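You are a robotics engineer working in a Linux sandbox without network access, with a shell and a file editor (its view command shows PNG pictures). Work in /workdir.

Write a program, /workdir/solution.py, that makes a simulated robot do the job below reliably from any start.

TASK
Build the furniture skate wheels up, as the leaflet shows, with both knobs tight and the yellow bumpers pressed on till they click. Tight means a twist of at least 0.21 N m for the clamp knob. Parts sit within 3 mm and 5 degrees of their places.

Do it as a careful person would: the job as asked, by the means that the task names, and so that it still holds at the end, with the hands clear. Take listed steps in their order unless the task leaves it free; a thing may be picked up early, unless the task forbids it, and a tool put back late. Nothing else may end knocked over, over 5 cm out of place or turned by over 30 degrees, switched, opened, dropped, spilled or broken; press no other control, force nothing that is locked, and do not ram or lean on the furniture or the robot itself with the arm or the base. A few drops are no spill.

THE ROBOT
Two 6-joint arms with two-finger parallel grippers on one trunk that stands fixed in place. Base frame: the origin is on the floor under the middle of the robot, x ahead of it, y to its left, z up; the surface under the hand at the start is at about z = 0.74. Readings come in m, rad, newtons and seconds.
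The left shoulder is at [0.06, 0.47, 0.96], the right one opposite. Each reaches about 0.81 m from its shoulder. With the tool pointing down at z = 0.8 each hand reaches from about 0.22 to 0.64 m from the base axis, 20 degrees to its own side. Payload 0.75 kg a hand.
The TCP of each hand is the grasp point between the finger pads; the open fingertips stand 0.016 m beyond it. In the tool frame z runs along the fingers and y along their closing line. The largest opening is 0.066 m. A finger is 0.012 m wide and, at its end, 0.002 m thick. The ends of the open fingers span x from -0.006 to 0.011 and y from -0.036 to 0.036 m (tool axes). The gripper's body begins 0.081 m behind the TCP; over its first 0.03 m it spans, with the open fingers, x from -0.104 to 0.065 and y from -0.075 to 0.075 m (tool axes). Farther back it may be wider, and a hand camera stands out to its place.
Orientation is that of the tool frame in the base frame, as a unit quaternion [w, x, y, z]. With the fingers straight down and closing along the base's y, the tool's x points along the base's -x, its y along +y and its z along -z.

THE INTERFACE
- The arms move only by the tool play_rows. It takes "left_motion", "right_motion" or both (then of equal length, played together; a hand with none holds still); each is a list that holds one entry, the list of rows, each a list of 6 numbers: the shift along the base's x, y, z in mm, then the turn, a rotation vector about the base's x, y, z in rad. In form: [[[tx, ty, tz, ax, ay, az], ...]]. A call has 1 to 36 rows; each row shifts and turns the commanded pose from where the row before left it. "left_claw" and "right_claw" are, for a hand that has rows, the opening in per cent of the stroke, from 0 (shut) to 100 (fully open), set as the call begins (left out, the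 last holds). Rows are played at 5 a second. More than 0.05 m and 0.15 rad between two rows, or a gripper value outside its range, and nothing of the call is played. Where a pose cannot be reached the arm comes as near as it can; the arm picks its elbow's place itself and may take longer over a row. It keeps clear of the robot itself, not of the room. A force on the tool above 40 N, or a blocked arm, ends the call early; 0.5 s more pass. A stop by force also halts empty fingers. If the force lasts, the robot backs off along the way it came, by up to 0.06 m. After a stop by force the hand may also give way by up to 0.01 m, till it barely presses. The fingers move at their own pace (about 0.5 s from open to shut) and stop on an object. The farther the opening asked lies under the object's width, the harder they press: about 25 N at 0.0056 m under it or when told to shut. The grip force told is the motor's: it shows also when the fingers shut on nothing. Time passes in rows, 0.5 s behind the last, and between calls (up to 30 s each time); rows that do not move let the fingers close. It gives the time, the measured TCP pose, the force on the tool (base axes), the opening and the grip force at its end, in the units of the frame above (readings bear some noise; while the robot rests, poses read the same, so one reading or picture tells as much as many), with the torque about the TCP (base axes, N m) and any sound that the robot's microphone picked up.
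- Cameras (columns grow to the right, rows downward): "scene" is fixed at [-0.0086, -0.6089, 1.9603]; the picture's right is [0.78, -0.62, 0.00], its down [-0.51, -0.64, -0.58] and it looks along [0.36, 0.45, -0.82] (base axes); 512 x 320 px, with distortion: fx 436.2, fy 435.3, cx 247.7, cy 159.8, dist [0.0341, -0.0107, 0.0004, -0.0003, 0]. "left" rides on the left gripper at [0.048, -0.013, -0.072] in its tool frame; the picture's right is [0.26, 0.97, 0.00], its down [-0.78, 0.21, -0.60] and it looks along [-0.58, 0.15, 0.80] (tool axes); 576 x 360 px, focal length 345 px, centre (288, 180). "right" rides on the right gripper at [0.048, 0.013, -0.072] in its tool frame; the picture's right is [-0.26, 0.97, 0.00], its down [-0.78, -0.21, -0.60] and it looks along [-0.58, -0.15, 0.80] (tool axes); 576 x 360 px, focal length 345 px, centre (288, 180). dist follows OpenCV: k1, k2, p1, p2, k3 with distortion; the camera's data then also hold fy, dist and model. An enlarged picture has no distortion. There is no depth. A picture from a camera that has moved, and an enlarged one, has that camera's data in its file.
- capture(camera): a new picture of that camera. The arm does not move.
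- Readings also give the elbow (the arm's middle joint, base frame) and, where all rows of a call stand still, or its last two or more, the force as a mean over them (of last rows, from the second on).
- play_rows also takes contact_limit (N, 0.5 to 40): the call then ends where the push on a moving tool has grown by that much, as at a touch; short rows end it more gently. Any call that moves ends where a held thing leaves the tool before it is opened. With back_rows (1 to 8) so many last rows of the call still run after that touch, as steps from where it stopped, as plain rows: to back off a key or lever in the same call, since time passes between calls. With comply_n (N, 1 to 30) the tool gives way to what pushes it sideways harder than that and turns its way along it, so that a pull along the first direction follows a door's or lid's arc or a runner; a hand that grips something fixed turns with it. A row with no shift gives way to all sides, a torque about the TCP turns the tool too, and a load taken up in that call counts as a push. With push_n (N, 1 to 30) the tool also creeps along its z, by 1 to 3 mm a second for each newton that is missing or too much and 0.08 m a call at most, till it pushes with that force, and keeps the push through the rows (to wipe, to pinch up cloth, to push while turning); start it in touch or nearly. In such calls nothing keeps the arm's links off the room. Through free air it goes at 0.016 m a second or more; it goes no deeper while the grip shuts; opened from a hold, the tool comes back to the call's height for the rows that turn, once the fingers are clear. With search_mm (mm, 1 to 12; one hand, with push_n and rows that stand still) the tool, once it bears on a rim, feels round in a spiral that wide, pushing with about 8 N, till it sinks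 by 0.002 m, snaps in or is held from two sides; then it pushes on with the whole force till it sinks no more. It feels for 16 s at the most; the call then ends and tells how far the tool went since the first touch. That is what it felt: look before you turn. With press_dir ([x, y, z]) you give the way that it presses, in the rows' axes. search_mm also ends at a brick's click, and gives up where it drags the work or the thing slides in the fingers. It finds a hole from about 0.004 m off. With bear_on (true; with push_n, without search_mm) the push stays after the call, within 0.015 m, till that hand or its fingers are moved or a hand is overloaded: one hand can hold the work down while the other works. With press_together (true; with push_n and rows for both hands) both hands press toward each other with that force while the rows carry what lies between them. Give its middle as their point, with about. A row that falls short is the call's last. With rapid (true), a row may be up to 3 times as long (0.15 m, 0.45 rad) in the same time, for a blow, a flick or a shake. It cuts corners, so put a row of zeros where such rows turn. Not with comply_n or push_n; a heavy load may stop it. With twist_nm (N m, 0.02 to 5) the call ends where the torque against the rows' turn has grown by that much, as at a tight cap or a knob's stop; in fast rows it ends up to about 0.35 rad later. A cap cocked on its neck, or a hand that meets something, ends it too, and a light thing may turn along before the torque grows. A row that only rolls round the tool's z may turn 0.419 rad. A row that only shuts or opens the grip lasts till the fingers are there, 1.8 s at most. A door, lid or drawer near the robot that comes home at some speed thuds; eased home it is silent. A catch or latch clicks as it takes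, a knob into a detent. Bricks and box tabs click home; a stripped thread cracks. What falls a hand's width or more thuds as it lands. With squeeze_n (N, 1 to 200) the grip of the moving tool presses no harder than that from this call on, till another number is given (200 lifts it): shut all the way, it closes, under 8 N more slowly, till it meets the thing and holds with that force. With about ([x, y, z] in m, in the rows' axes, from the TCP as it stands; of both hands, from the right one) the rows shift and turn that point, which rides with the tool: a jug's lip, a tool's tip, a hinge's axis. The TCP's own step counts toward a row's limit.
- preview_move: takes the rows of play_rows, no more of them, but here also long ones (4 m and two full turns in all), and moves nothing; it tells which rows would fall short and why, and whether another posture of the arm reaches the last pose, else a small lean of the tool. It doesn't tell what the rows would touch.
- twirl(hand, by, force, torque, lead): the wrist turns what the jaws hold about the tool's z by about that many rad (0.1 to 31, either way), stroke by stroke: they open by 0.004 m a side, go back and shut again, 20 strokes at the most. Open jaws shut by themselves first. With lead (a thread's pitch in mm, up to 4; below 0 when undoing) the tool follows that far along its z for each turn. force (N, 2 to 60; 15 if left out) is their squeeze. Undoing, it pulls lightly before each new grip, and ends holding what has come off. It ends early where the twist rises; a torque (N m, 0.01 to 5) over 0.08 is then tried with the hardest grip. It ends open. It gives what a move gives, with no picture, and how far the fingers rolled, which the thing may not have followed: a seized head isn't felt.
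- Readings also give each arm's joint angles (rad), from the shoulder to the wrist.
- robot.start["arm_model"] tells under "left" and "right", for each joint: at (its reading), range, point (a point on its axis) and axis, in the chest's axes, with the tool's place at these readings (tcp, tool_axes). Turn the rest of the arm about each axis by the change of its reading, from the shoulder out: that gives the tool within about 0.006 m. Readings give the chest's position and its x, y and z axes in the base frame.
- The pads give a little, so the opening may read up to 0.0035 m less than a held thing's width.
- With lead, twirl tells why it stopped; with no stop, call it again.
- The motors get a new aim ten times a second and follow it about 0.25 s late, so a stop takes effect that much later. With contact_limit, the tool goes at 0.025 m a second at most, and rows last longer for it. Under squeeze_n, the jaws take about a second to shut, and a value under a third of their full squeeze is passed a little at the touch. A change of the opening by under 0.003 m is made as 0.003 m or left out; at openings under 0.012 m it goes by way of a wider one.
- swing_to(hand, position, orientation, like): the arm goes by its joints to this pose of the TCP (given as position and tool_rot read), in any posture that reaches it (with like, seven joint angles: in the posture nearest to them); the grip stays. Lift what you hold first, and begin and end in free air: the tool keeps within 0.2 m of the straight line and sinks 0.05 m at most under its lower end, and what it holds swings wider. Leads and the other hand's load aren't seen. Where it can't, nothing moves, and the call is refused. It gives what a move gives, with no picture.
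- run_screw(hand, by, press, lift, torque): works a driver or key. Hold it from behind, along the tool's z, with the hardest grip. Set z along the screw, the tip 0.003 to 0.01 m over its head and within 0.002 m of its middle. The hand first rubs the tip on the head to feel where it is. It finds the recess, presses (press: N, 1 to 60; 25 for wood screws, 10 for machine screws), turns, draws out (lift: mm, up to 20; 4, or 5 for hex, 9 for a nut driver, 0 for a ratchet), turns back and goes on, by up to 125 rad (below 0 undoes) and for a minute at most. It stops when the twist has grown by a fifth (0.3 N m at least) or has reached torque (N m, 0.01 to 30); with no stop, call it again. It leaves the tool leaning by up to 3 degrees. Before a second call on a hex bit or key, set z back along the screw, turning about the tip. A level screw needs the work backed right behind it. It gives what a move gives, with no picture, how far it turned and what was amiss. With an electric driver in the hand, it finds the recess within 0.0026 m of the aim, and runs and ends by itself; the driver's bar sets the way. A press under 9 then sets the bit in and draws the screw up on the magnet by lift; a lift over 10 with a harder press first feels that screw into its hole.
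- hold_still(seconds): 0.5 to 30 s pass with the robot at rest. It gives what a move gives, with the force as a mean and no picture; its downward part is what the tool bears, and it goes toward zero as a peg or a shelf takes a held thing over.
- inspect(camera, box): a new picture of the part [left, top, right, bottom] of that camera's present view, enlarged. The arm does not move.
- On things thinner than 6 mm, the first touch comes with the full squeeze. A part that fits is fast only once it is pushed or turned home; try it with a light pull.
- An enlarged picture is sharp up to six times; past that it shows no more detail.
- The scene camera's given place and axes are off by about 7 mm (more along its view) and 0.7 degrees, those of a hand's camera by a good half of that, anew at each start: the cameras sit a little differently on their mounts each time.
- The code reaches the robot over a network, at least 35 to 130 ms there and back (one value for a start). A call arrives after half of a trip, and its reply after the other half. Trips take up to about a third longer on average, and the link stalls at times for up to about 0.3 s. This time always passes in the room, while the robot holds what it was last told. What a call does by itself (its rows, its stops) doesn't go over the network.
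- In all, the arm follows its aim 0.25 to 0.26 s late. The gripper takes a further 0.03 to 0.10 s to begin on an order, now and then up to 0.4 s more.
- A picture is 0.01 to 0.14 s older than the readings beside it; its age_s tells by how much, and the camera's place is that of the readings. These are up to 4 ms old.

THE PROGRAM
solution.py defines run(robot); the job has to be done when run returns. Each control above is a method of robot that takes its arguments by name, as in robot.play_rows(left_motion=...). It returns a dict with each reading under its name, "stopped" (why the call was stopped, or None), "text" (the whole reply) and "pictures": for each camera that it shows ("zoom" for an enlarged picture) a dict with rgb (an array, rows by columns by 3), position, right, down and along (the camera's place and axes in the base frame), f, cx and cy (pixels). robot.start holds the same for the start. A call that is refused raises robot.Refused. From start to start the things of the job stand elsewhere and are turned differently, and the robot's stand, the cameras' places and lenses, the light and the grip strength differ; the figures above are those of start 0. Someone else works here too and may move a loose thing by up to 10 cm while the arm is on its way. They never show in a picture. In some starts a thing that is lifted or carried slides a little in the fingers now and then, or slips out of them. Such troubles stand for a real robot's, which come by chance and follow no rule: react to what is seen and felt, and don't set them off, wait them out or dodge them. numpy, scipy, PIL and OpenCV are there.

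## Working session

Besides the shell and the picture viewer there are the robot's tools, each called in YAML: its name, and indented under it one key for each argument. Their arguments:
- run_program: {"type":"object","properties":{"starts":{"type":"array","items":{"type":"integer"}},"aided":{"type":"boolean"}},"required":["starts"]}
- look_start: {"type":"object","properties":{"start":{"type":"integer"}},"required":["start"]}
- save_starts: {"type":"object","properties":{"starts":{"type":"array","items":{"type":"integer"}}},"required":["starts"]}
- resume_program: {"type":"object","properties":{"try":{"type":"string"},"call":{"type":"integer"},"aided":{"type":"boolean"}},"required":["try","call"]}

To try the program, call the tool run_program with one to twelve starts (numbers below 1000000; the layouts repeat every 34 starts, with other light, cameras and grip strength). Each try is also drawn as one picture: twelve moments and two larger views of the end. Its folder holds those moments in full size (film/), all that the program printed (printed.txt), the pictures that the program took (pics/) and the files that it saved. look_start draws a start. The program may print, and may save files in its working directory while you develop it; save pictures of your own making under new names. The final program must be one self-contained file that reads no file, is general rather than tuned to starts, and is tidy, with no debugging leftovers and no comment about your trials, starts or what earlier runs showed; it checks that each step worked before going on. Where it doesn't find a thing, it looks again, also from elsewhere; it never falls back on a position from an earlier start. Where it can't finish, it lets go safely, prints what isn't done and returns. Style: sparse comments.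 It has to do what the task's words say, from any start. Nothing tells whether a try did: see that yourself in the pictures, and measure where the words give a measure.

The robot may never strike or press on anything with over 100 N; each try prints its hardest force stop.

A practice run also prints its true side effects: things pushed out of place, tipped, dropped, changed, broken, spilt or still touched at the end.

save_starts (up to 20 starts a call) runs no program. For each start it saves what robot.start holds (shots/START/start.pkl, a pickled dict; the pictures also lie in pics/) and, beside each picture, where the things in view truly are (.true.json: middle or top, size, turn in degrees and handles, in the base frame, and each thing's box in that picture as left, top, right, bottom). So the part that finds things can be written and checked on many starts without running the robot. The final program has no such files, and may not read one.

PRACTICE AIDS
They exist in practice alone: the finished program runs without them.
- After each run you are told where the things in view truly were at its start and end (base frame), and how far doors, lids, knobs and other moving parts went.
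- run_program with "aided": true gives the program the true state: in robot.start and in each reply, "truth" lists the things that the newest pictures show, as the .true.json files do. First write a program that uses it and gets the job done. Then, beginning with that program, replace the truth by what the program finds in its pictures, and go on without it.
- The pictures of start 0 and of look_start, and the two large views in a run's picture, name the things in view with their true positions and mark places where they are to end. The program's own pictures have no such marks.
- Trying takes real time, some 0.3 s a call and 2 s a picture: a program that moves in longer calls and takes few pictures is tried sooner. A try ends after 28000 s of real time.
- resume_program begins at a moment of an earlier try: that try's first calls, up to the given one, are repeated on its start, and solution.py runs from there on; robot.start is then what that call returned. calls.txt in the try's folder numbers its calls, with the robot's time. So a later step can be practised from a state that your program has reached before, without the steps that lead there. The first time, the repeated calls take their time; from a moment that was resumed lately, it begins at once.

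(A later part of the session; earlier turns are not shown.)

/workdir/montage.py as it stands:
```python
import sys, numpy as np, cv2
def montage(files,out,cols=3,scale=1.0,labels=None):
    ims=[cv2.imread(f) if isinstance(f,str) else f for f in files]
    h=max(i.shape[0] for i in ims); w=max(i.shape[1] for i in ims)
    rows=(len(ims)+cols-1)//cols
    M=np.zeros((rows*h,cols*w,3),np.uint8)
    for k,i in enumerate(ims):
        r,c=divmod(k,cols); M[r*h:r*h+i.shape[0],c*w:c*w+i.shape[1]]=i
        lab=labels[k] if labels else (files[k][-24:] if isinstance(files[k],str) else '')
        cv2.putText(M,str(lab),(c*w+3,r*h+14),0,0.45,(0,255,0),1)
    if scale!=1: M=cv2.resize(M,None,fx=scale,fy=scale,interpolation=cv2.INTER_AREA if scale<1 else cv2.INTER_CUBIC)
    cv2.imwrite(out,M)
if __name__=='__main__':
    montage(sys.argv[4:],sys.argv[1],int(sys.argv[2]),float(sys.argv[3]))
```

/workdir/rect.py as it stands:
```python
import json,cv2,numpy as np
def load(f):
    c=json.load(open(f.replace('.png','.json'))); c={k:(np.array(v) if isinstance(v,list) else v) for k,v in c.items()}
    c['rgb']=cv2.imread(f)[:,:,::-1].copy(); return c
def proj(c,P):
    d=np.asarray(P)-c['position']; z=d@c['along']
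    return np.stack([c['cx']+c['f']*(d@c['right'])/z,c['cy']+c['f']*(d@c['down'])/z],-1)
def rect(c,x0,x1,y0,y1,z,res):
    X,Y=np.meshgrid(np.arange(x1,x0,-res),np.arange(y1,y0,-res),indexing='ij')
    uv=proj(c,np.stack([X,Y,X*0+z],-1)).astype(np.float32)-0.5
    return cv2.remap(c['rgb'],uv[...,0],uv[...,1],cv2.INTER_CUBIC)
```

View /workdir/v/m.png

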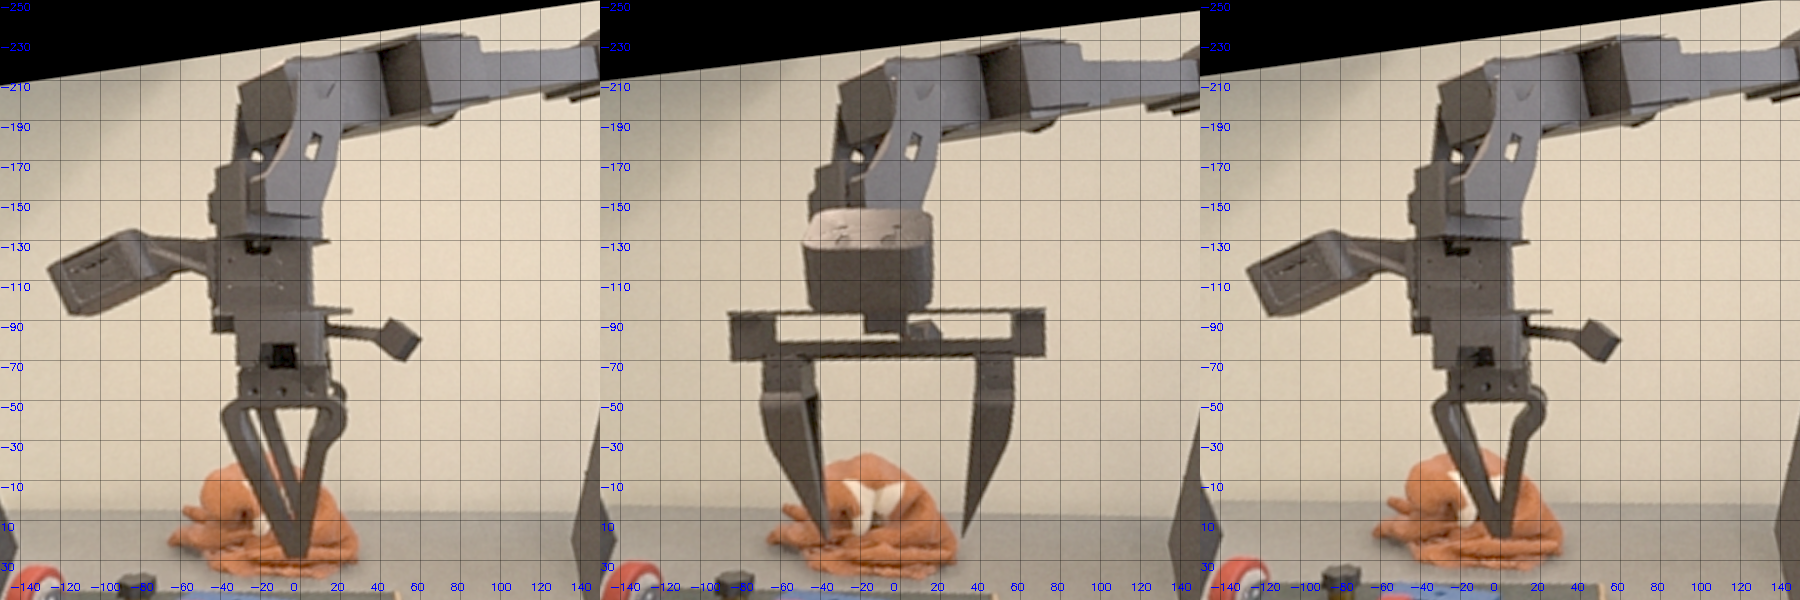

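```bash
cd /workdir; mkdir -p src; cat > src/a_base.py <<'E'
"""Builds the furniture skate: castors, keeper bars, clamp knobs, corner bumpers."""
import itertools

import cv2
import numpy as np
from scipy import ndimage
from scipy.spatial import ConvexHull
from scipy.spatial.transform import Rotation

MM = 0.001
DEG = np.pi / 180
UP = np.array([0.0, 0.0, 1.0])
HANDS = ("left", "right")


# ---------------------------------------------------------------- geometry

def unit(v):
    return v / np.linalg.norm(v, axis=-1, keepdims=True)


def exp(w):
    return cv2.Rodrigues(np.asarray(w, float))[0]


def log(R):
    return Rotation.from_matrix(R).as_rotvec()


def rot_y(a):
    c, s = np.cos(a), np.sin(a)
    return np.array([[c, 0, s], [0, 1, 0], [-s, 0, c]])


def rot_z(a):
    c, s = np.cos(a), np.sin(a)
    return np.array([[c, -s, 0], [s, c, 0], [0, 0, 1]])


def pose(p=(0, 0, 0), R=None):
    T = np.eye(4)
    T[:3, 3] = p
    if R is not None:
        T[:3, :3] = R
    return T


def inv(T):
    return pose(-T[:3, :3].T @ T[:3, 3], T[:3, :3].T)


def apply(T, P):
    return np.asarray(P, float) @ T[:3, :3].T + T[:3, 3]


def twist(x, centre):
    """The motion that turns by x[3:] about centre and shifts by x[:3]."""
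    R = exp(x[3:])
    return pose(centre - R @ centre + x[:3], R)


def gap(A, B):
    """Shift and turn from pose A to pose B."""
    return np.r_[B[:3, 3] - A[:3, 3], log(B[:3, :3] @ A[:3, :3].T)]


def blend(A, B, t):
    d = gap(A, B) * t
    return pose(A[:3, 3] + d[:3], exp(d[3:]) @ A[:3, :3])


def shifted(T, d):
    return pose(d) @ T


def wrap(a, period=2 * np.pi):
    return (a + period / 2) % period - period / 2


def yaw_of(T):
    return np.arctan2(T[1, 0], T[0, 0])


def lean_of(T):
    return np.arccos(np.clip(T[2, 2], -1, 1))


def turn_between(a, b):
    axis = np.cross(a, b)
    s = np.linalg.norm(axis)
    return exp(axis / s * np.arctan2(s, a @ b)) if s > 1e-9 else np.eye(3)


def spread(shift, turn):
    """A diagonal pose covariance from standard deviations."""
    return np.diag(np.r_[np.broadcast_to(shift, 3), np.broadcast_to(turn, 3)] ** 2)


def grid(*axes):
    return np.stack(np.meshgrid(*axes, indexing="ij"), -1).reshape(-1, len(axes))
E
cat > src/b_models.py <<'E'


# ---------------------------------------------------------------- shapes

class Solid:
    """A convex piece of one material, with sample points along its edges."""

    def __init__(self, points, stuff, step=1.5 * MM, creases=False, traced=True, hides=True):
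        hull = ConvexHull(points)
        _, first, face = np.unique(hull.equations.round(5), axis=0, return_index=True, return_inverse=True)
        self.planes, self.corners = hull.equations[first], hull.points[hull.vertices]
        self.stuff, self.creases, self.traced, self.hides = stuff, creases, traced, hides
        self.middle = (self.corners.max(0) + self.corners.min(0)) / 2
        self.radius = np.linalg.norm(self.corners - self.middle, axis=1).max()
        face, P, along, faces = face.ravel(), [], [], []
        for i, (tri, others) in enumerate(zip(hull.simplices, hull.neighbors)):
            for k, j in enumerate(others):
                if face[i] < face[j]:
                    a, b = hull.points[np.delete(tri, k)]
                    n = max(1, round(np.linalg.norm(b - a) / step))
                    P.append(a + np.outer((np.arange(n) + 0.5) / n, b - a))
                    along += [(b - a) / n] * n
                    faces += [(face[i], face[j])] * n
        self.points, self.along, self.faces = np.vstack(P), np.array(along), np.array(faces)
        normals = self.planes[self.faces, :3]
        self.outward = unit(normals.sum(1))
        self.sharp = (normals[:, 0] * normals[:, 1]).sum(1) < 0.3

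    def blocks(self, eye, P):
        """Which of the sight lines from eye to the points P pass through this solid."""
        d = P - eye
        hit = np.linalg.norm(np.cross(unit(d), self.middle - eye), axis=1) < self.radius
        if hit.any():
            rate = d[hit] @ self.planes[:, :3].T
            t = -(self.planes[:, :3] @ eye + self.planes[:, 3]) / np.where(rate == 0, 1e-12, rate)
            enter = np.maximum(np.where(rate < 0, t, -np.inf).max(1), 0)
            hit[hit] = enter < np.minimum(np.where(rate >= 0, t, np.inf).min(1), 1)
        return hit


def box(x, y, z):
    return grid(x, y, z) * MM


def lathe(profile, at=(0, 0), sides=32):
    """Points of an upright body of revolution from (radius, height) pairs in mm."""
    a = np.arange(sides) * 2 * np.pi / sides
    grow = 1 + (np.pi / sides) ** 2 / 3
    return np.vstack([np.c_[at[0] + r * grow * np.cos(a), at[1] + r * grow * np.sin(a), 0 * a + z]
                      for r, z in profile]) * MM


def rounded(x, y, r, z):
    return np.vstack([lathe([(r, z[0]), (r, z[1])], at, 16) for at in grid((r - x, x - r), (r - y, y - r))])


def about_axle(profile, sides=40):
    return lathe(profile, sides=sides)[:, ::-1] + (0, 0, AXLE)


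# The deck's frame: origin in the middle of its top, x along its short side.
BOARD_Z, TABLE_Z = -18 * MM, -32 * MM
STUDS = grid([0], (-85, 85))
CASTOR_SEATS = grid((-64, 64), (-85, 85))
HOLES = grid((-22, 22), (-20, 20))
PINS = (CASTOR_SEATS[:, None] + HOLES).reshape(-1, 2)
PEGS = grid((-87, 87), (-137, 137))
PIN_TOP, PEG_TOP, STUD_TOP = 8 * MM, 12 * MM, 29 * MM
PLATE, AXLE = 3 * MM, 34 * MM

JIG = [Solid(box((sx * a, sx * b), (sy * c, sy * d), (-18, -8)), "wood", traced=False)
       for sx, sy in grid((-1, 1), (-1, 1)) for a, b, c, d in ((101, 111, 121, 161), (71, 101, 151, 161))]
BOARD = [Solid(box((-155, 155), (-440, 440), (-32, -18.1)), "wood", 3 * MM, traced=False),
         Solid(box((-151, 151), (-436, 436), (-18.1, -18)), "mat", 3 * MM)]
DECK = ([Solid(rounded(100, 150, 12, (-18, 0)), "wood", 2 * MM)]
        + [Solid(lathe([(2.5, 0), (2.5, 5.5), (1.4, 8)], at, 12), "steel") for at in PINS]
        + [Solid(lathe([(5, 0), (5, 8), (3, 12)], at, 16), "steel") for at in PEGS]
        + [Solid(lathe([(4, 0), (4, 28), (3, 29)], at, 16), "steel") for at in STUDS])
BENCH = DECK + BOARD + JIG

# A part's frame: origin in the middle of its underside, z up, x along the axle or the bar.
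CASTOR = ([Solid(about_axle([(22.5, -9), (25, -6.5), (25, 6.5), (22.5, 9)]), "red"),
           Solid(box((-30, 30), (-29, 29), (0, 3)), "plate")]
          + [Solid(np.vstack([box((s * 11, s * 13.5), (-20, 20), [3]), box((s * 11, s * 13.5), (-8, 8), [43])]),
                   "steel", traced=False) for s in (-1, 1)]
          + [Solid(about_axle([(17, -9.5), (17, 9.5)], 24), "steel", traced=False)])
BAR = [Solid(box((-46, 46), (-16, 16), (0, 12)), "blue")]
KNOB = [Solid(lathe([(15, 12), (15, 26)]), "black"), Solid(lathe([(10, 0), (10, 12)]), "yellow")]
BUMPER = [Solid(lathe([(15.5, 0), (17.5, 2), (17.5, 17), (16.6, 19.1), (14.5, 20)]), "yellow")]
E
cat > src/c_vision.py <<'E'


# ---------------------------------------------------------------- pictures

def ramp(x, lo, hi):
    return np.clip((x - lo) / (hi - lo), 0, 1).astype(np.float32)


class View:
    """A picture, its camera's pose, and the solids known to stand in the way."""

    def __init__(self, shot, T=None):
        self.rgb = shot["rgb"].astype(np.float32)
        self.f, self.centre = shot["f"], np.array([shot["cx"], shot["cy"]]) - 0.5
        self.size = np.array(self.rgb.shape[1::-1])
        self.T = pose(shot["position"], np.c_[shot["right"], shot["down"], shot["along"]]) if T is None else T
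        self.screens = []
        r, g, b = np.log(cv2.GaussianBlur(self.rgb, (0, 0), 0.8) + 6).transpose(2, 0, 1)
        yellow = ramp(g - b - 0.8 * (r - g), 0.45, 0.75) * ramp(r - g, -0.1, 0.05)
        red = ramp(r - g, 0.55, 0.85)
        blue = ramp(b - r, 0.25, 0.6)
        wood = ramp(r - b, 0.25, 0.6) * (1 - red) * (1 - yellow)
        plain = (1 - red) * (1 - yellow) * (1 - blue)
        self.maps = {"yellow": yellow, "red": red, "blue": blue, "wood": wood,
                     "mat": plain * (1 - wood) * ramp(g, 4.9, 4.4),
                     "steel": plain * ramp(r - b + 0.6 * g, 3.9, 3.1),
                     "black": plain * ramp(g, 4.7, 3.6)}

    def project(self, P):
        C = apply(inv(self.T), P)
        return self.centre + self.f * C[..., :2] / np.maximum(C[..., 2:], 1e-3)

    def holds(self, uv, rim=0):
        return ((uv >= rim) & (uv <= self.size - 1 - rim)).all(-1)

    def rays(self, uv):
        uv = np.asarray(uv, float)
        return np.concatenate([(uv - self.centre) / self.f, np.ones_like(uv[..., :1])], -1) @ self.T[:3, :3].T

    def on_level(self, uv, z):
        d = self.rays(uv)
        return self.T[:3, 3] + d * (z - self.T[2, 3]) / np.minimum(d[..., 2:], -1e-3)

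    def hidden(self, P, bodies):
        out = np.zeros(len(P), bool)
        for solids, T in bodies:
            eye, Q = apply(inv(T), self.T[:3, 3]), apply(inv(T), P)
            for solid in solids:
                if solid.hides and len(P):
                    out |= solid.blocks(eye, Q)
        return out

    def outline(self, solids, T):
        """The visible contour samples of a body: points, picture normals, weights, materials."""
        eye, parts = apply(inv(T), self.T[:3, 3]), []
        for s in solids:
            if s.traced:
                front = (s.planes[:, :3] @ eye + s.planes[:, 3] > 0)[s.faces]
                rim = front[:, 0] != front[:, 1]
                use = rim | (front[:, 0] & s.sharp & s.creases)
                parts.append((s.points[use], s.along[use], s.outward[use], np.where(rim[use], s.stuff, "")))
        Q, along, outward, stuff = (np.concatenate(x) for x in zip(*parts))
        P = apply(T, Q)
        uv = self.project(P)
        tangent = self.project(apply(T, Q + along * 0.1)) - uv
        length = np.linalg.norm(tangent, axis=1) + 1e-9
        normal = tangent[:, ::-1] * (1, -1) / length[:, None]
        lifted = apply(T, Q + outward * 0.3 * MM)
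        normal *= np.where(((self.project(lifted) - uv) * normal).sum(1) < 0, -1, 1)[:, None]
        keep = self.holds(uv, 3) & (apply(inv(self.T), P)[:, 2] > 0.01)
        keep[keep] = ~self.hidden(lifted[keep], [(solids, T)] + self.screens)
        return Q[keep], normal[keep], np.minimum(length[keep] * 10 / 4, 1), stuff[keep]

    def across(self, image, uv, normal, steps):
        side = normal[:, ::-1] * (1, -1)
        at = (uv[:, None] + steps[:, None] * normal[:, None]).astype(np.float32)
        return sum(cv2.remap(image, at + (k * side[:, None]).astype(np.float32), None, cv2.INTER_LINEAR,
                             borderMode=cv2.BORDER_REPLICATE) for k in (-1, 0, 1)) / 3

    def edges(self, uv, normal, stuff, reach):
        """How far out along its normal each sample's edge lies, and how clear that edge is."""
        pad = 6
        steps = np.arange(-2 * reach - pad, 2 * reach + pad + 1) / 2
        colour = self.across(self.rgb, uv, normal, steps)
        slope = ndimage.gaussian_filter1d(colour, 1.6, axis=1, order=1)
        change = np.linalg.norm(slope, axis=2)
        tint = slope / (ndimage.gaussian_filter1d(colour, 1.6, axis=1) + 20)
        shade = tint.mean(2, keepdims=True)
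        score = np.minimum(np.sqrt(shade[..., 0] ** 2 + 6 * ((tint - shade) ** 2).sum(2)) * 16, 1)
        for name in self.maps.keys() & set(stuff):
            use = stuff == name
            inside = self.across(self.maps[name], uv[use], normal[use], steps)
            score[use] = -ndimage.gaussian_filter1d(inside, 2.6, axis=1, order=1) * 8
        score = np.clip(score, 0, 1)[:, pad:-pad]
        best = (score * np.exp(-0.5 * (steps[pad:-pad] / reach) ** 2)).argmax(1)
        row = np.arange(len(uv))[:, None]
        near = best[:, None] + pad + np.arange(-3, 4)
        top = near[row[:, 0], change[row, near].argmax(1)]
        a, b, c = change[row, top[:, None] + (-1, 0, 1)].T
        offset = steps[top] + 0.25 * np.clip((a - c) / np.minimum(a - 2 * b + c, -1e-6), -1, 1)
        return offset, ramp(score[row[:, 0], best], 0.08, 0.4)


class Fit:
    """A body's pose, drawn from a guess onto its contours in one or more views.

    cov is the guess's covariance: shift and turn about centre, in the views' axes."""

    def __init__(self, views, solids, guess, cov, centre=None, reaches=(14, 9, 5, 3, 2)):
        centre = guess[:3, 3] if centre is None else centre
        prior, x = np.linalg.inv(cov), np.zeros(6)
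        self.cov, self.share, self.count = cov, 0.0, 0.0
        for reach in reaches:
            T, found = twist(x, centre) @ guess, []
            for view in views:
                Q, normal, weight, stuff = view.outline(solids, T)
                if len(Q):
                    uv = view.project(apply(T, Q))
                    offset, clear = view.edges(uv, normal, stuff, reach)
                    found.append((view, Q, normal, weight, clear, (uv * normal).sum(1) + offset))
            if not found:
                break
            scale = max(0.7, reach / 3)
            for _ in range(4):
                T, H, g, good = twist(x, centre) @ guess, prior.copy(), -prior @ x, 0.0
                for view, Q, normal, weight, clear, seen in found:
                    P = apply(T, Q)
                    miss = seen - (view.project(P) * normal).sum(1)
                    C = apply(inv(view.T), P)
                    push = np.c_[normal, -(normal * C[:, :2]).sum(1) / C[:, 2]] * view.f / C[:, 2:]
                    push = push @ view.T[:3, :3].T
                    J = np.c_[push, np.cross(P - centre - x[:3], push)]
                    w = weight * clear / (1 + (miss / (2 * scale)) ** 2) ** 2 / (2 * scale) ** 2
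                    H += (J.T * w) @ J
                    g += (J.T * w) @ miss
                    good += (weight * clear)[abs(miss) < 1.3].sum()
                x = x + np.linalg.solve(H, g)
            self.cov, self.count = np.linalg.inv(H), good
            self.share = good / sum(f[3].sum() for f in found)
        self.x, self.T = x, twist(x, centre) @ guess
E
cat > build.sh <<'E'
cat src/[a-z]_*.py > sol.py
E
sh build.sh
cat > dev.py <<'E'
from sol import *
import pickle,json,glob
from montage import montage
np.set_printoptions(precision=2,suppress=True,linewidth=200)
def draw(view,bodies,s=1.0,gamma=0.8,crop=None):
    im=(255*(view.rgb/255)**gamma).astype(np.uint8)[:,:,::-1]
    o=np.zeros(2)
    if crop is not None:
        x0,y0,x1,y1=[int(c) for c in crop]; x0=max(x0,0);y0=max(y0,0); im=im[y0:y1,x0:x1]; o=np.array([x0,y0])
    im=cv2.resize(im,None,fx=s,fy=s,interpolation=cv2.INTER_CUBIC)
    for k,b in enumerate(bodies):
        Q,n,w,st=view.outline(b[0],b[1])
        col=b[2] if len(b)>2 else [(0,255,0),(255,0,255),(255,255,0),(0,0,255)][k%4]
        for u in (view.project(apply(b[1],Q))+0.5-o)*s-0.5: cv2.circle(im,(int(u[0]*16),int(u[1]*16)),int(10 if s>1.4 else 6),col,-1,cv2.LINE_AA,4)
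    return im
def tool(r,h):
    q=r[h+'_tool_rot']; return pose(r[h+'_position'],Rotation.from_quat([q[1],q[2],q[3],q[0]]).as_matrix())
def hand_shots(path):
    log=pickle.load(open(path,'rb')); last=None; out=[]
    for n,k,r in log:
        if 'left_position' in r: last=r
        if n=='start': out+=[(h,r['pictures'][h],r) for h in HANDS]
        elif k.get('camera') in HANDS: out.append((k['camera'],list(r['pictures'].values())[0],last))
    return out
DECKS={**{s:(535,-20) for s in (0,1,9,13,19,20,25,31,32,33)},**{s:(535,30) for s in (2,10,14)},**{s:(585,30) for s in (3,7,11,15,16,22,26,28,29,30)},**{s:(535,-70) for s in (4,5,8,12,17,18,24)},6:(635,80),21:(585,-20),27:(585,-20),23:(535,-120)}
def deck_pose(s): return pose([DECKS[s%34][0]/1000,DECKS[s%34][1]/1000,0.772])
E
cat > t.py <<'E'
from dev import *
import time
ims=[]
D=deck_pose(1)
for h,shot,r in hand_shots('runs/006_start1/log.pkl'):
    if h=='left': continue
    v=View(shot); t=time.time()
    Tt=tool(r,h)
    f=Fit([v],BENCH,D,spread(0.008,0.05),Tt[:3,3],reaches=(40,30,20,14,9,5,3,2))
    print(h,f.x[:3]*1000,f.x[3:]/DEG,round(f.share,2),round(f.count),np.sqrt(np.diag(f.cov))*[1000,1000,1000,57,57,57],time.time()-t)
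    ims.append(draw(v,[(BENCH,f.T),(BENCH,D)],1.1))
montage(ims[1:],'v/m.png',3)
E
python3 t.py
```

```text
right [ 7.94 -0.82  3.43] [ 1.41 -0.14 -0.75] 0.36 123 [2.51 2.87 1.91 0.28 0.25 0.34] 0.29393768310546875
right [-3.73 -8.11 10.  ] [ 2.94  2.35 -4.58] 0.12 45 [1.18 0.36 2.44 0.14 0.65 0.28] 0.19609785079956055
right [14.02  5.33  5.98] [ 0.26  1.48 -1.6 ] 0.56 192 [1.03 0.54 0.78 0.18 0.22 0.15] 0.16898560523986816
right [ 8.25  7.94 12.1 ] [ 0.65  2.56 -1.04] 0.54 223 [0.45 0.27 0.54 0.12 0.18 0.15] 0.2305290699005127
right [9.44 5.41 5.73] [ 0.36  0.9  -1.57] 0.48 175 [0.59 0.26 0.42 0.12 0.15 0.13] 0.1407628059387207
right [ 7.98  8.33 11.19] [ 0.57  2.77 -1.65] 0.48 172 [0.3  0.15 0.27 0.11 0.16 0.17] 0.13886022567749023
right [0.75 8.52 5.52] [ 0.25  0.27 -0.84] 0.41 219 [0.29 0.27 0.2  0.06 0.11 0.07] 0.32274436950683594
```

View /workdir/v/m.png

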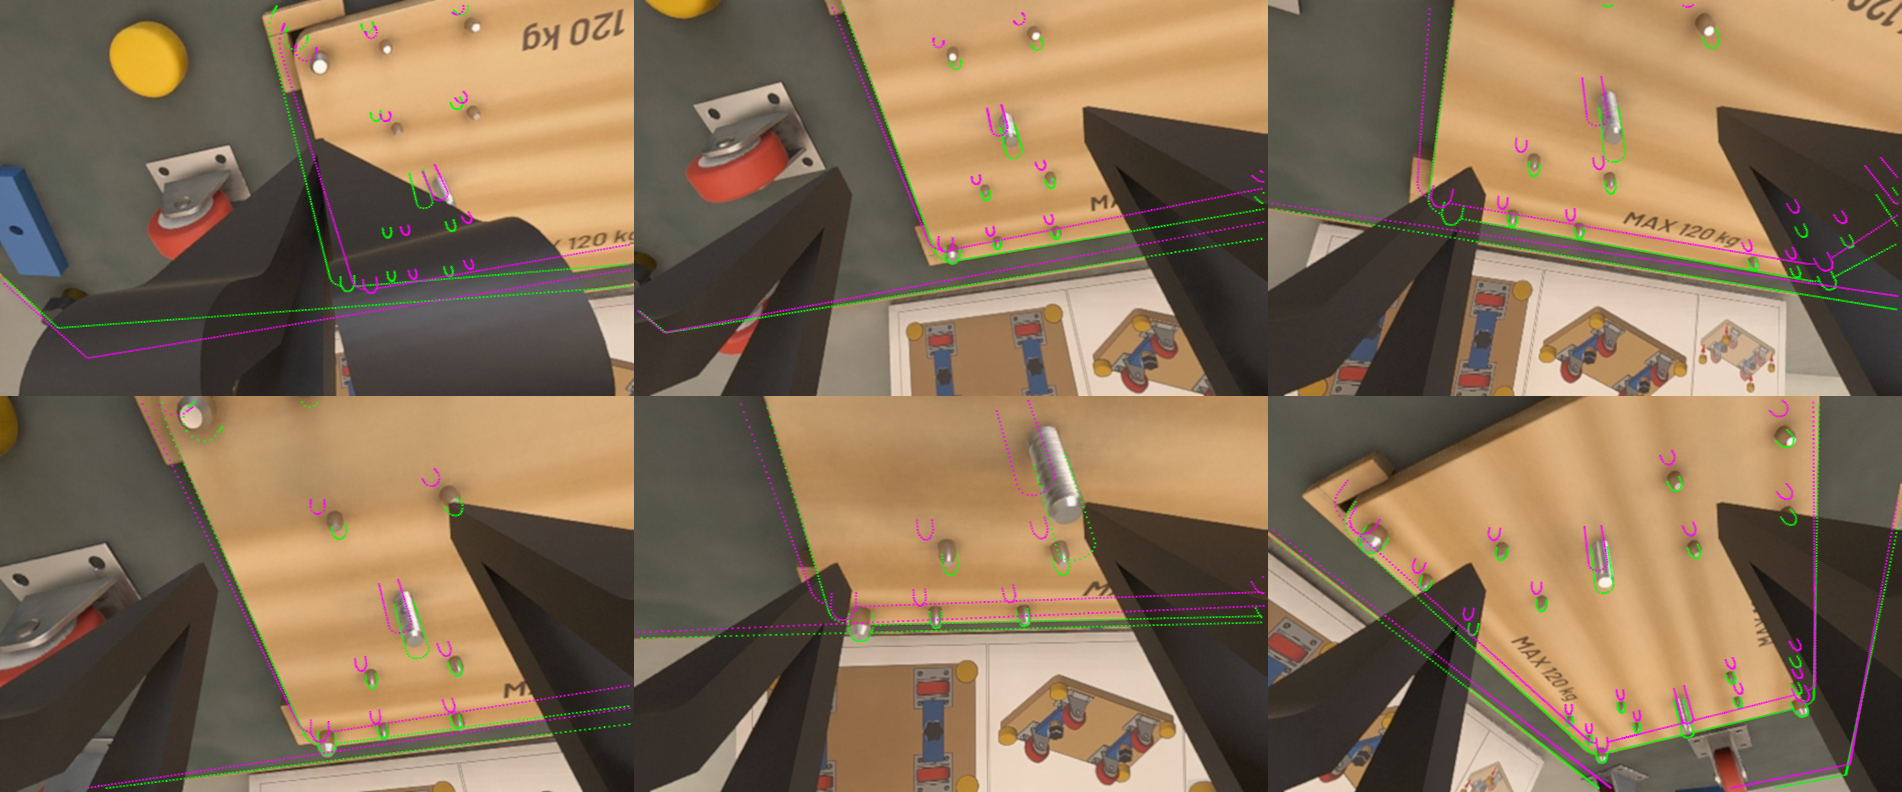

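run_program:
  starts: [11]

```text
start 11: the program ran to its end; ended at 35 s after 44 calls; force stops 0; side effects: none; picture: runs/008_start11/film.png
truly, at the start (base frame, m): castor middle [0.57, 0.265, 0.775], turned -90.0 degrees; castor middle [0.723, 0.3, 0.775], turned 65.0 degrees; castor middle [0.57, -0.205, 0.775], turned -90.0 degrees; castor middle [0.736, -0.252, 0.775], turned 162.0 degrees; keeper bar middle [0.658, 0.479, 0.758], turned 177.0 degrees; keeper bar middle [0.637, -0.295, 0.76], turned 99.0 degrees; corner bumper middle [0.493, 0.273, 0.764], turned 47.0 degrees; corner bumper middle [0.503, 0.36, 0.764], turned -14.0 degrees; corner bumper middle [0.48, -0.195, 0.764], turned 90.0 degrees; corner bumper middle [0.457, -0.304, 0.764], turned 180.0 degrees; clamp knob middle [0.555, 0.446, 0.767], turned -4.0 degrees; clamp knob middle [0.672, -0.445, 0.755], turned 14.0 degrees; castor wheel middle [0.57, -0.205, 0.788], turned to -0.0 degrees (shut 0.0, open 360.0); skate deck middle [0.585, 0.03, 0.777], turned -90.0 degrees; skate job board middle [0.585, 0.03, 0.752], turned -90.0 degrees; towel middle [0.572, 0.686, 0.761], its own corners [[0.536, 0.659, 0.743], [0.622, 0.581, 0.743], [0.601, 0.842, 0.745], [0.438, 0.687, 0.744]], 30% lying open
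truly, at the end (base frame, m): castor middle [0.57, 0.265, 0.775], turned -90.0 degrees; castor middle [0.723, 0.3, 0.775], turned 66.0 degrees; castor middle [0.57, -0.205, 0.775], turned -90.0 degrees; castor middle [0.736, -0.252, 0.775], turned 162.0 degrees; keeper bar middle [0.658, 0.479, 0.758], turned 177.0 degrees; keeper bar middle [0.637, -0.295, 0.76], turned 99.0 degrees; corner bumper middle [0.493, 0.273, 0.764], turned 47.0 degrees; corner bumper middle [0.503, 0.36, 0.764], turned -14.0 degrees; corner bumper middle [0.48, -0.195, 0.764], turned 90.0 degrees; corner bumper middle [0.457, -0.304, 0.764], turned 180.0 degrees; clamp knob middle [0.672, -0.445, 0.755], turned 14.0 degrees; castor wheel middle [0.57, 0.265, 0.788], turned to 0.0 degrees (shut 0.0, open 360.0); castor wheel middle [0.57, -0.205, 0.788], turned to 0.0 degrees (shut 0.0, open 360.0); skate deck middle [0.584, 0.031, 0.777], turned -90.0 degrees; skate job board middle [0.585, 0.03, 0.752], turned -90.0 degrees; castor wheel middle [0.723, 0.3, 0.788], turned to -0.0 degrees (shut 0.0, open 360.0)
truly, parts that move: castor wheel turns from 0 (shut) to 360 (open) degrees: -0 at the start, -0 to -0 on the way, -0 at the end; castor wheel turns from 0 (shut) to 360 (open) degrees: -0 at the start, -0 to -0 on the way, 0 at the end; castor wheel turns from 0 (shut) to 360 (open) degrees: -0 at the start, -0 to -0 on the way, 0 at the end; castor wheel turns from 0 (shut) to 360 (open) degrees: 0 at the start, 0 to 0 on the way, -0 at the end; castor wheel turns from 0 (shut) to 360 (open) degrees: -0 at the start, -0 to -0 on the way, -0 at the end
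```

```bash
cd /workdir; cut -c1-4 load.txt | tr '\n' ' '; R=$(ls -d runs/*|tail -1); cat $R/calls.txt | grep play | cut -d' ' -f2 | tr '\n' ' '; a=($(ls $R/pics/*.png | tail -n +4)); python3 montage.py v/m.png 4 0.85 ${a[@]:0:11} ${a[@]:12:1} ${a[@]:14:3} ${a[@]:19:4}
```

```text
0.10 0.09 0.08 0.08 0.08 0.07 0.06 0.06 0.05 0.05 0.05 0.04 0.04 0.04 0.04 0.03 0.03 0.03 0.03 0.03 0.02 0.02 0.02 0.02 0.02 0.02 0.01 0.01 0.09 0.09 2.8 5.0 6.2 8.0 9.2 11.2 12.4 13.3 15.0 15.9 17.1 18.1 19.4 21.4 22.5 24.0 26.1 28.4 31.4 32.7 34.5 
```

View /workdir/v/m.png

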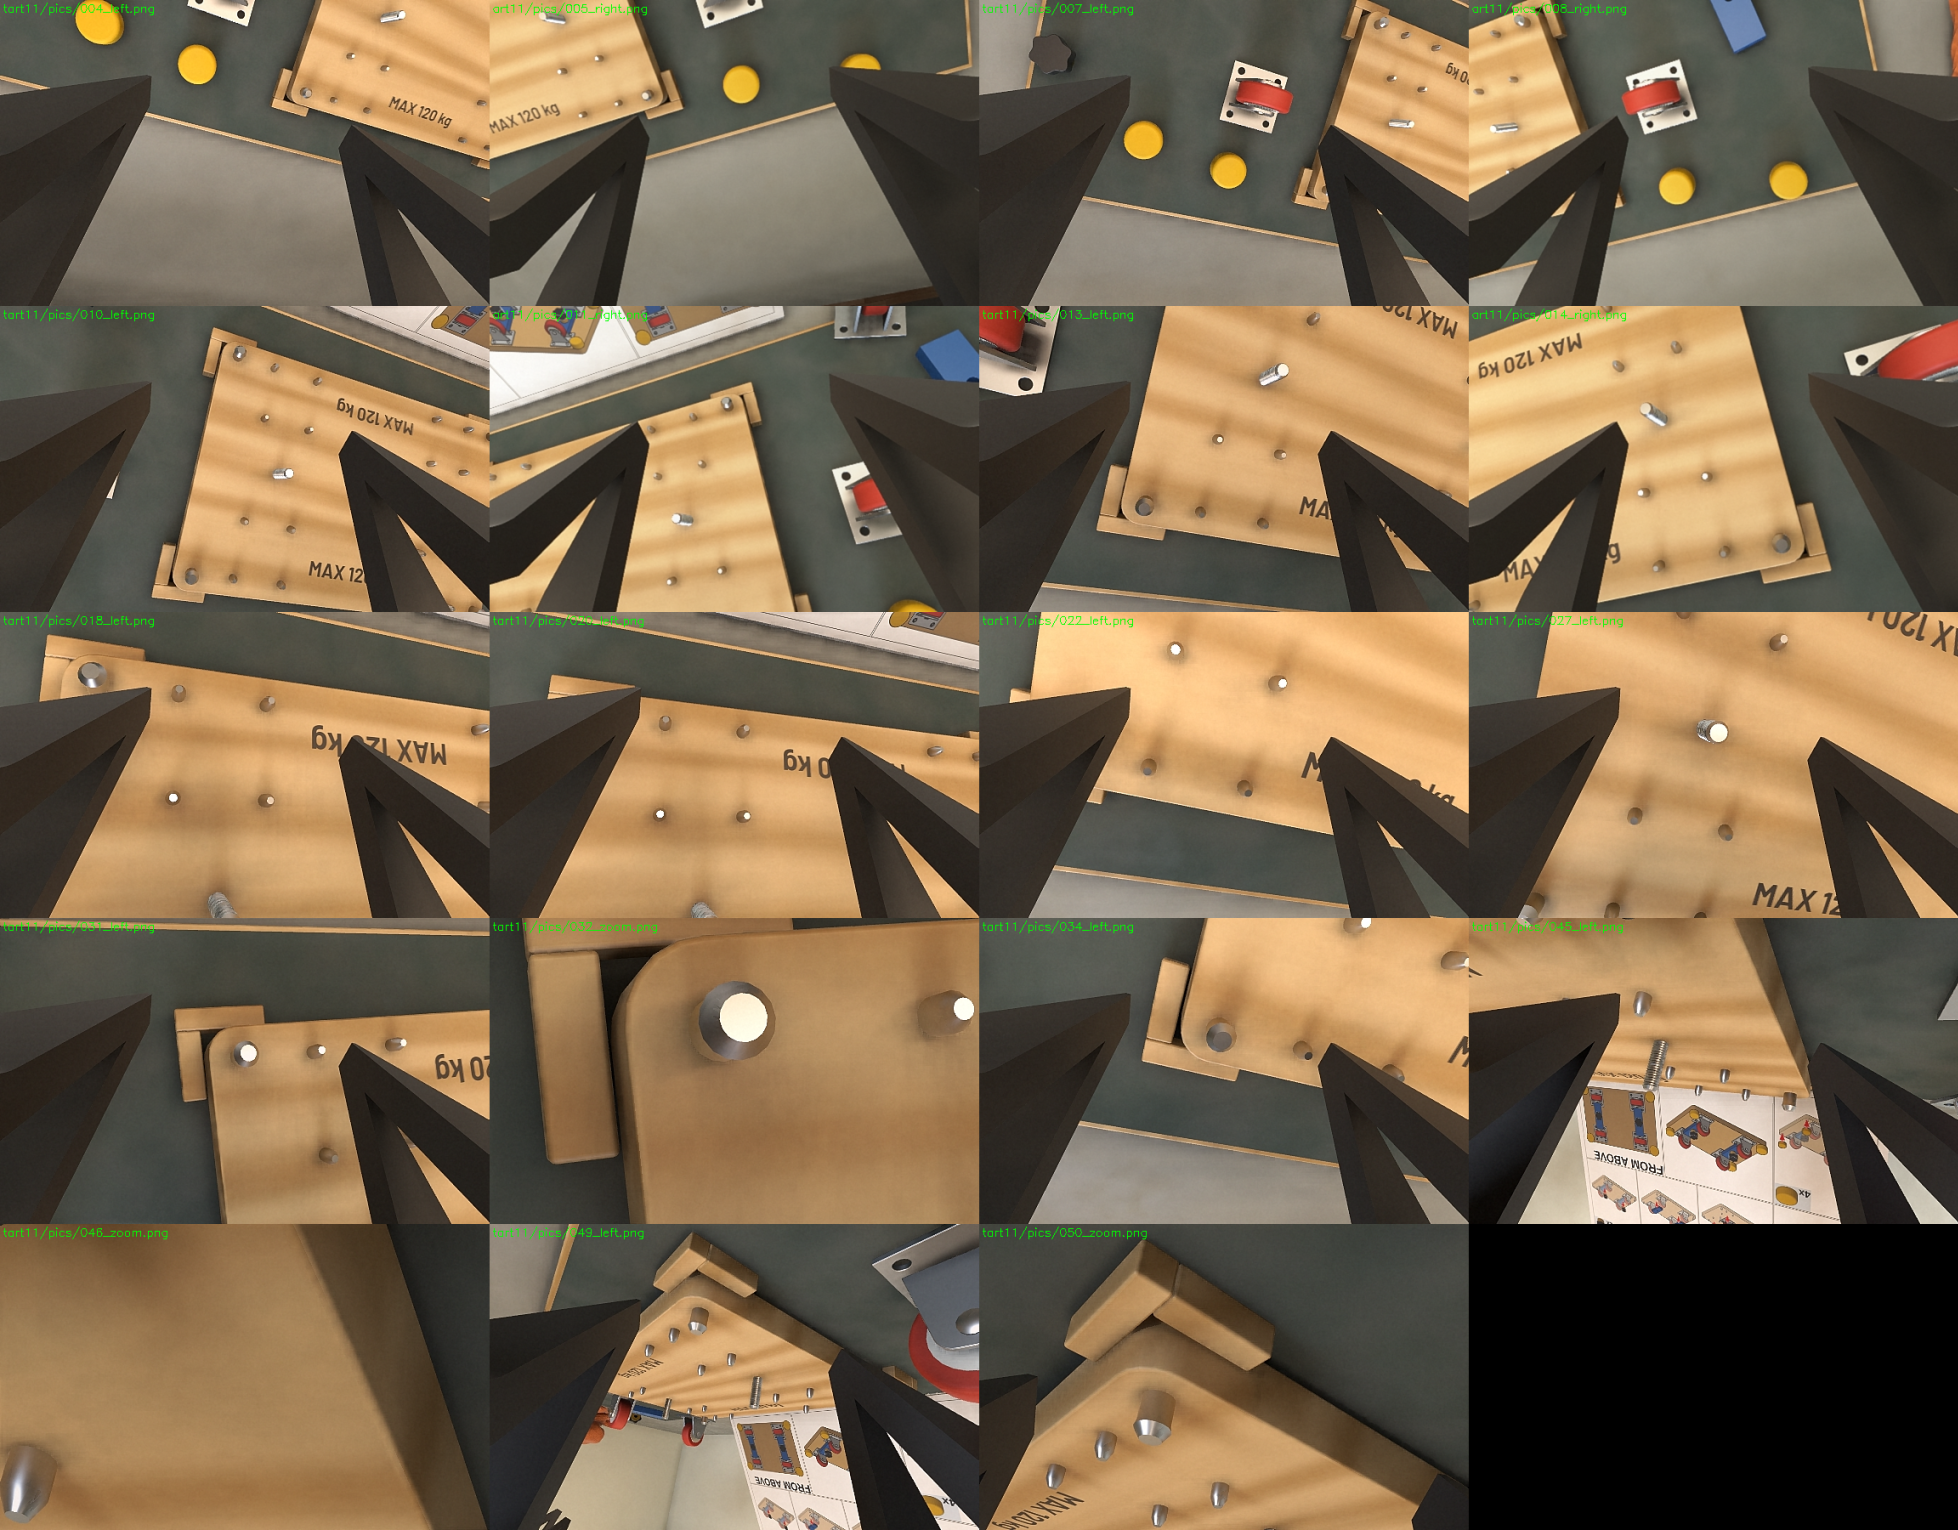

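```bash
cd /workdir
python3 - <<'E'
import cv2,numpy as np
from montage import montage
R='runs/008_start11/pics/'
def z(f,x0,y0,x1,y1,s): return cv2.resize(cv2.imread(R+f)[y0:y1,x0:x1],None,fx=s,fy=s,interpolation=cv2.INTER_CUBIC)
montage([z('010_left.png',160,0,480,360,3),z('049_left.png',120,0,440,360,3)],'v/m.png',2,1,['',''])
E
```

```text
(no output)
```

View /workdir/v/m.png

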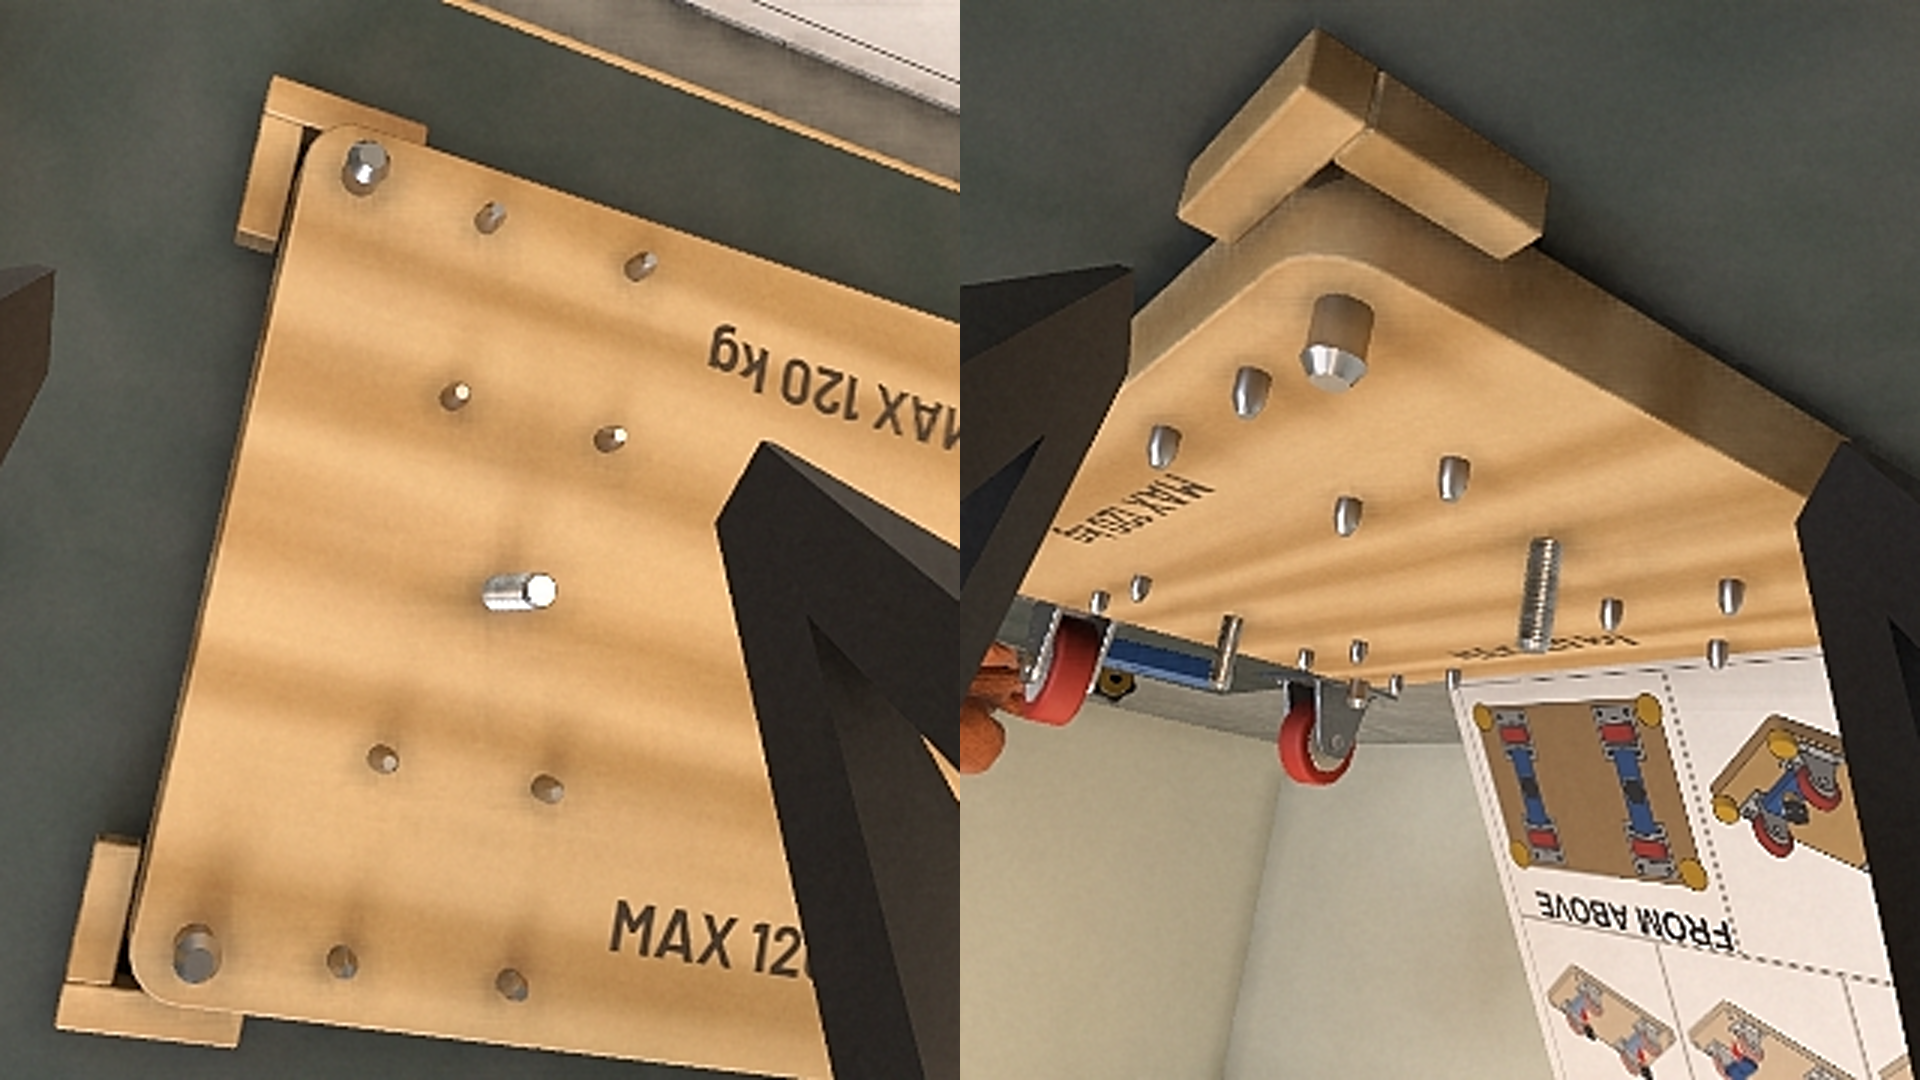

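```bash
cd /workdir; cat > t.py <<'E'
from dev import *
from scipy.optimize import least_squares
from rect import load
R='runs/008_start11/pics/'
VA,VB=View(load(R+'010_left.png')),View(load(R+'049_left.png'))
S=View(load('runs/006_start1/pics/005_zoom.png'))
names='hp hg hs pgx pgy sy th jx jy jh jlx jly bx'.split()
x0=[7,11,26,87,137,85,20,111,161,10,71,121,155]
A=lambda u,v:(np.array([u,v])+.5)/3-.5+(160,0)
B=lambda u,v:(np.array([u-960,v])+.5)/3-.5+(120,0)
C=lambda u,v:(np.array([u,v])+.5)/2-.5
def res(x):
    hp,hg,hs,pgx,pgy,sy,th,jx,jy,jh,jlx,jly,bx=x[18:]
    r=[]
    def pt(v,T,P,uv): r.extend(v.project(apply(T,np.array(P)*MM))-uv)
    def ln(v,T,P,Q,uv):
        a,b=v.project(apply(T,np.array([P,Q])*MM)); d=unit(b-a); r.append(d[0]*(uv-a)[1]-d[1]*(uv-a)[0])
    D=deck_pose(11); TA=twist(x[:6],D[:3,3])@D; TB=twist(x[6:12],D[:3,3])@D; D=deck_pose(1); TC=twist(x[12:18],D[:3,3])@D
    for (u,v),P in [((369,154),(pgx,pgy,hg)),((198,962),(-pgx,pgy,hg)),((496,212),(86,sy+20,hp)),((648,261),(86,sy-20,hp)),((462,392),(42,sy+20,hp)),((620,435),(42,sy-20,hp)),((389,764),(-42,sy+20,hp)),((555,793),(-42,sy-20,hp)),((346,968),(-86,sy+20,hp)),((520,992),(-86,sy-20,hp)),((541,591),(0,sy,hs)),((273,75),(jx,jy,jh-th)),((55,1028),(-jx,jy,jh-th)),((426,123),(jx,jly,jh-th)),((236,1048),(-jx,jly,jh-th))]: pt(VA,TA,P,A(u,v))
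    for uv in [(430,149),(900,305)]: ln(VA,TA,(100,50,0),(100,100,0),A(*uv))
    for uv in [(250,1013),(800,1076)]: ln(VA,TA,(-100,50,0),(-100,100,0),A(*uv))
    for uv in [(290,215),(150,845)]: ln(VA,TA,(0,150,0),(10,150,0),A(*uv))
    for uv in [(470,0),(960,181)]: ln(VA,TA,(bx,50,-th),(bx,100,-th),A(*uv))
    for (u,v),P in [((1332,380),(-pgx,pgy,hg)),((1249,414),(-86,sy+20,hp)),((1160,463),(-86,sy-20,hp)),((1452,497),(-42,sy+20,hp)),((1346,531),(-42,sy-20,hp)),((1531,650),(0,sy,hs)),((1731,612),(42,sy+20,hp)),((1611,628),(42,sy-20,hp)),((1717,667),(86,sy-20,hp)),((1546,542),(0,sy,0)),((1305,86),(-jx,jy,jh-th)),((1316,29),(-jx,jy,-th)),((1179,214),(-jx,jly,jh-th)),((1541,235),(-jlx,jy,jh-th)),((1549,181),(-jlx,jy,-th))]: pt(VB,TB,P,B(u,v))
    for uv in [(1200,315),(1150,358)]: ln(VB,TB,(-100,50,0),(-100,100,0),B(*uv))
    for uv in [(1500,325),(1750,466)]: ln(VB,TB,(0,150,0),(10,150,0),B(*uv))
    for uv in [(1600,286),(1800,410)]: ln(VB,TB,(0,150,-th),(10,150,-th),B(*uv))
    for uv,P in [((513,306),(0,-sy,hs)),((236,362),(-86,20-sy,hp)),((278,465),(-86,-20-sy,hp)),((365,323),(-42,20-sy,hp)),((410,425),(-42,-20-sy,hp)),((605,253),(42,20-sy,hp)),((654,351),(42,-20-sy,hp)),((728,216),(86,20-sy,hp)),((779,313),(86,-20-sy,hp)),((310,547),(-pgx,-pgy,hg)),((827,387),(pgx,-pgy,hg)),((111,55),(-86,sy-20,hp)),((233,22),(-42,sy-20,hp))]: pt(S,TC,P,C(*uv))
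    return np.array(r)
s=least_squares(res,np.r_[np.zeros(18),x0],loss='soft_l1',x_scale='jac')
print(dict(zip(names,s.x[18:].round(2).tolist()))); print(s.fun.round(1))
E
python3 t.py
```

```text
{'hp': 8.66, 'hg': 13.15, 'hs': 26.97, 'pgx': 87.18, 'pgy': 137.41, 'sy': 85.01, 'th': 17.07, 'jx': 110.6, 'jy': 161.31, 'jh': 8.28, 'jlx': 72.33, 'jly': 122.16, 'bx': 152.0}
[ 0.2  0.5 -0.2  0.3  0.2 -0.2  0.4 -0.2 -0.4  0.2 -0.5  0.2 -0.2 -0.6  0.2 -0.3  0.6  0.5  0.1 -0.1 -0.2 -0.2 -0.4 -0.7 -0.4 -0.1 -0.2  0.5 -0.6 -0.3  0.2 -0.2 -0.   0.1 -0.8 -0.9  0.  -0.   0.3
 -0.1 -0.4 -0.9 -0.2 -0.5 -0.2 -0.  -0.4 -0.2  0.4  0.3 -0.3  0.8 -0.5  0.3 -0.2  0.5  0.7 -1.2 -0.4 -0.4  0.6  0.5 -0.6  0.4 -0.2 -0.1 -0.3  1.4 -1.1 -0.2 -0.3  0.5  1.5  1.1  0.1  0.3 -0.  -0.2
 -0.   0.1 -0.1  0.3 -0.3  0.1 -0.1 -0.2 -0.   0.  -0.3  0.1 -0.   0.1  0.1 -0.2  0.4 -0.3  0.3 -0.  -0.1 -0.1]
```

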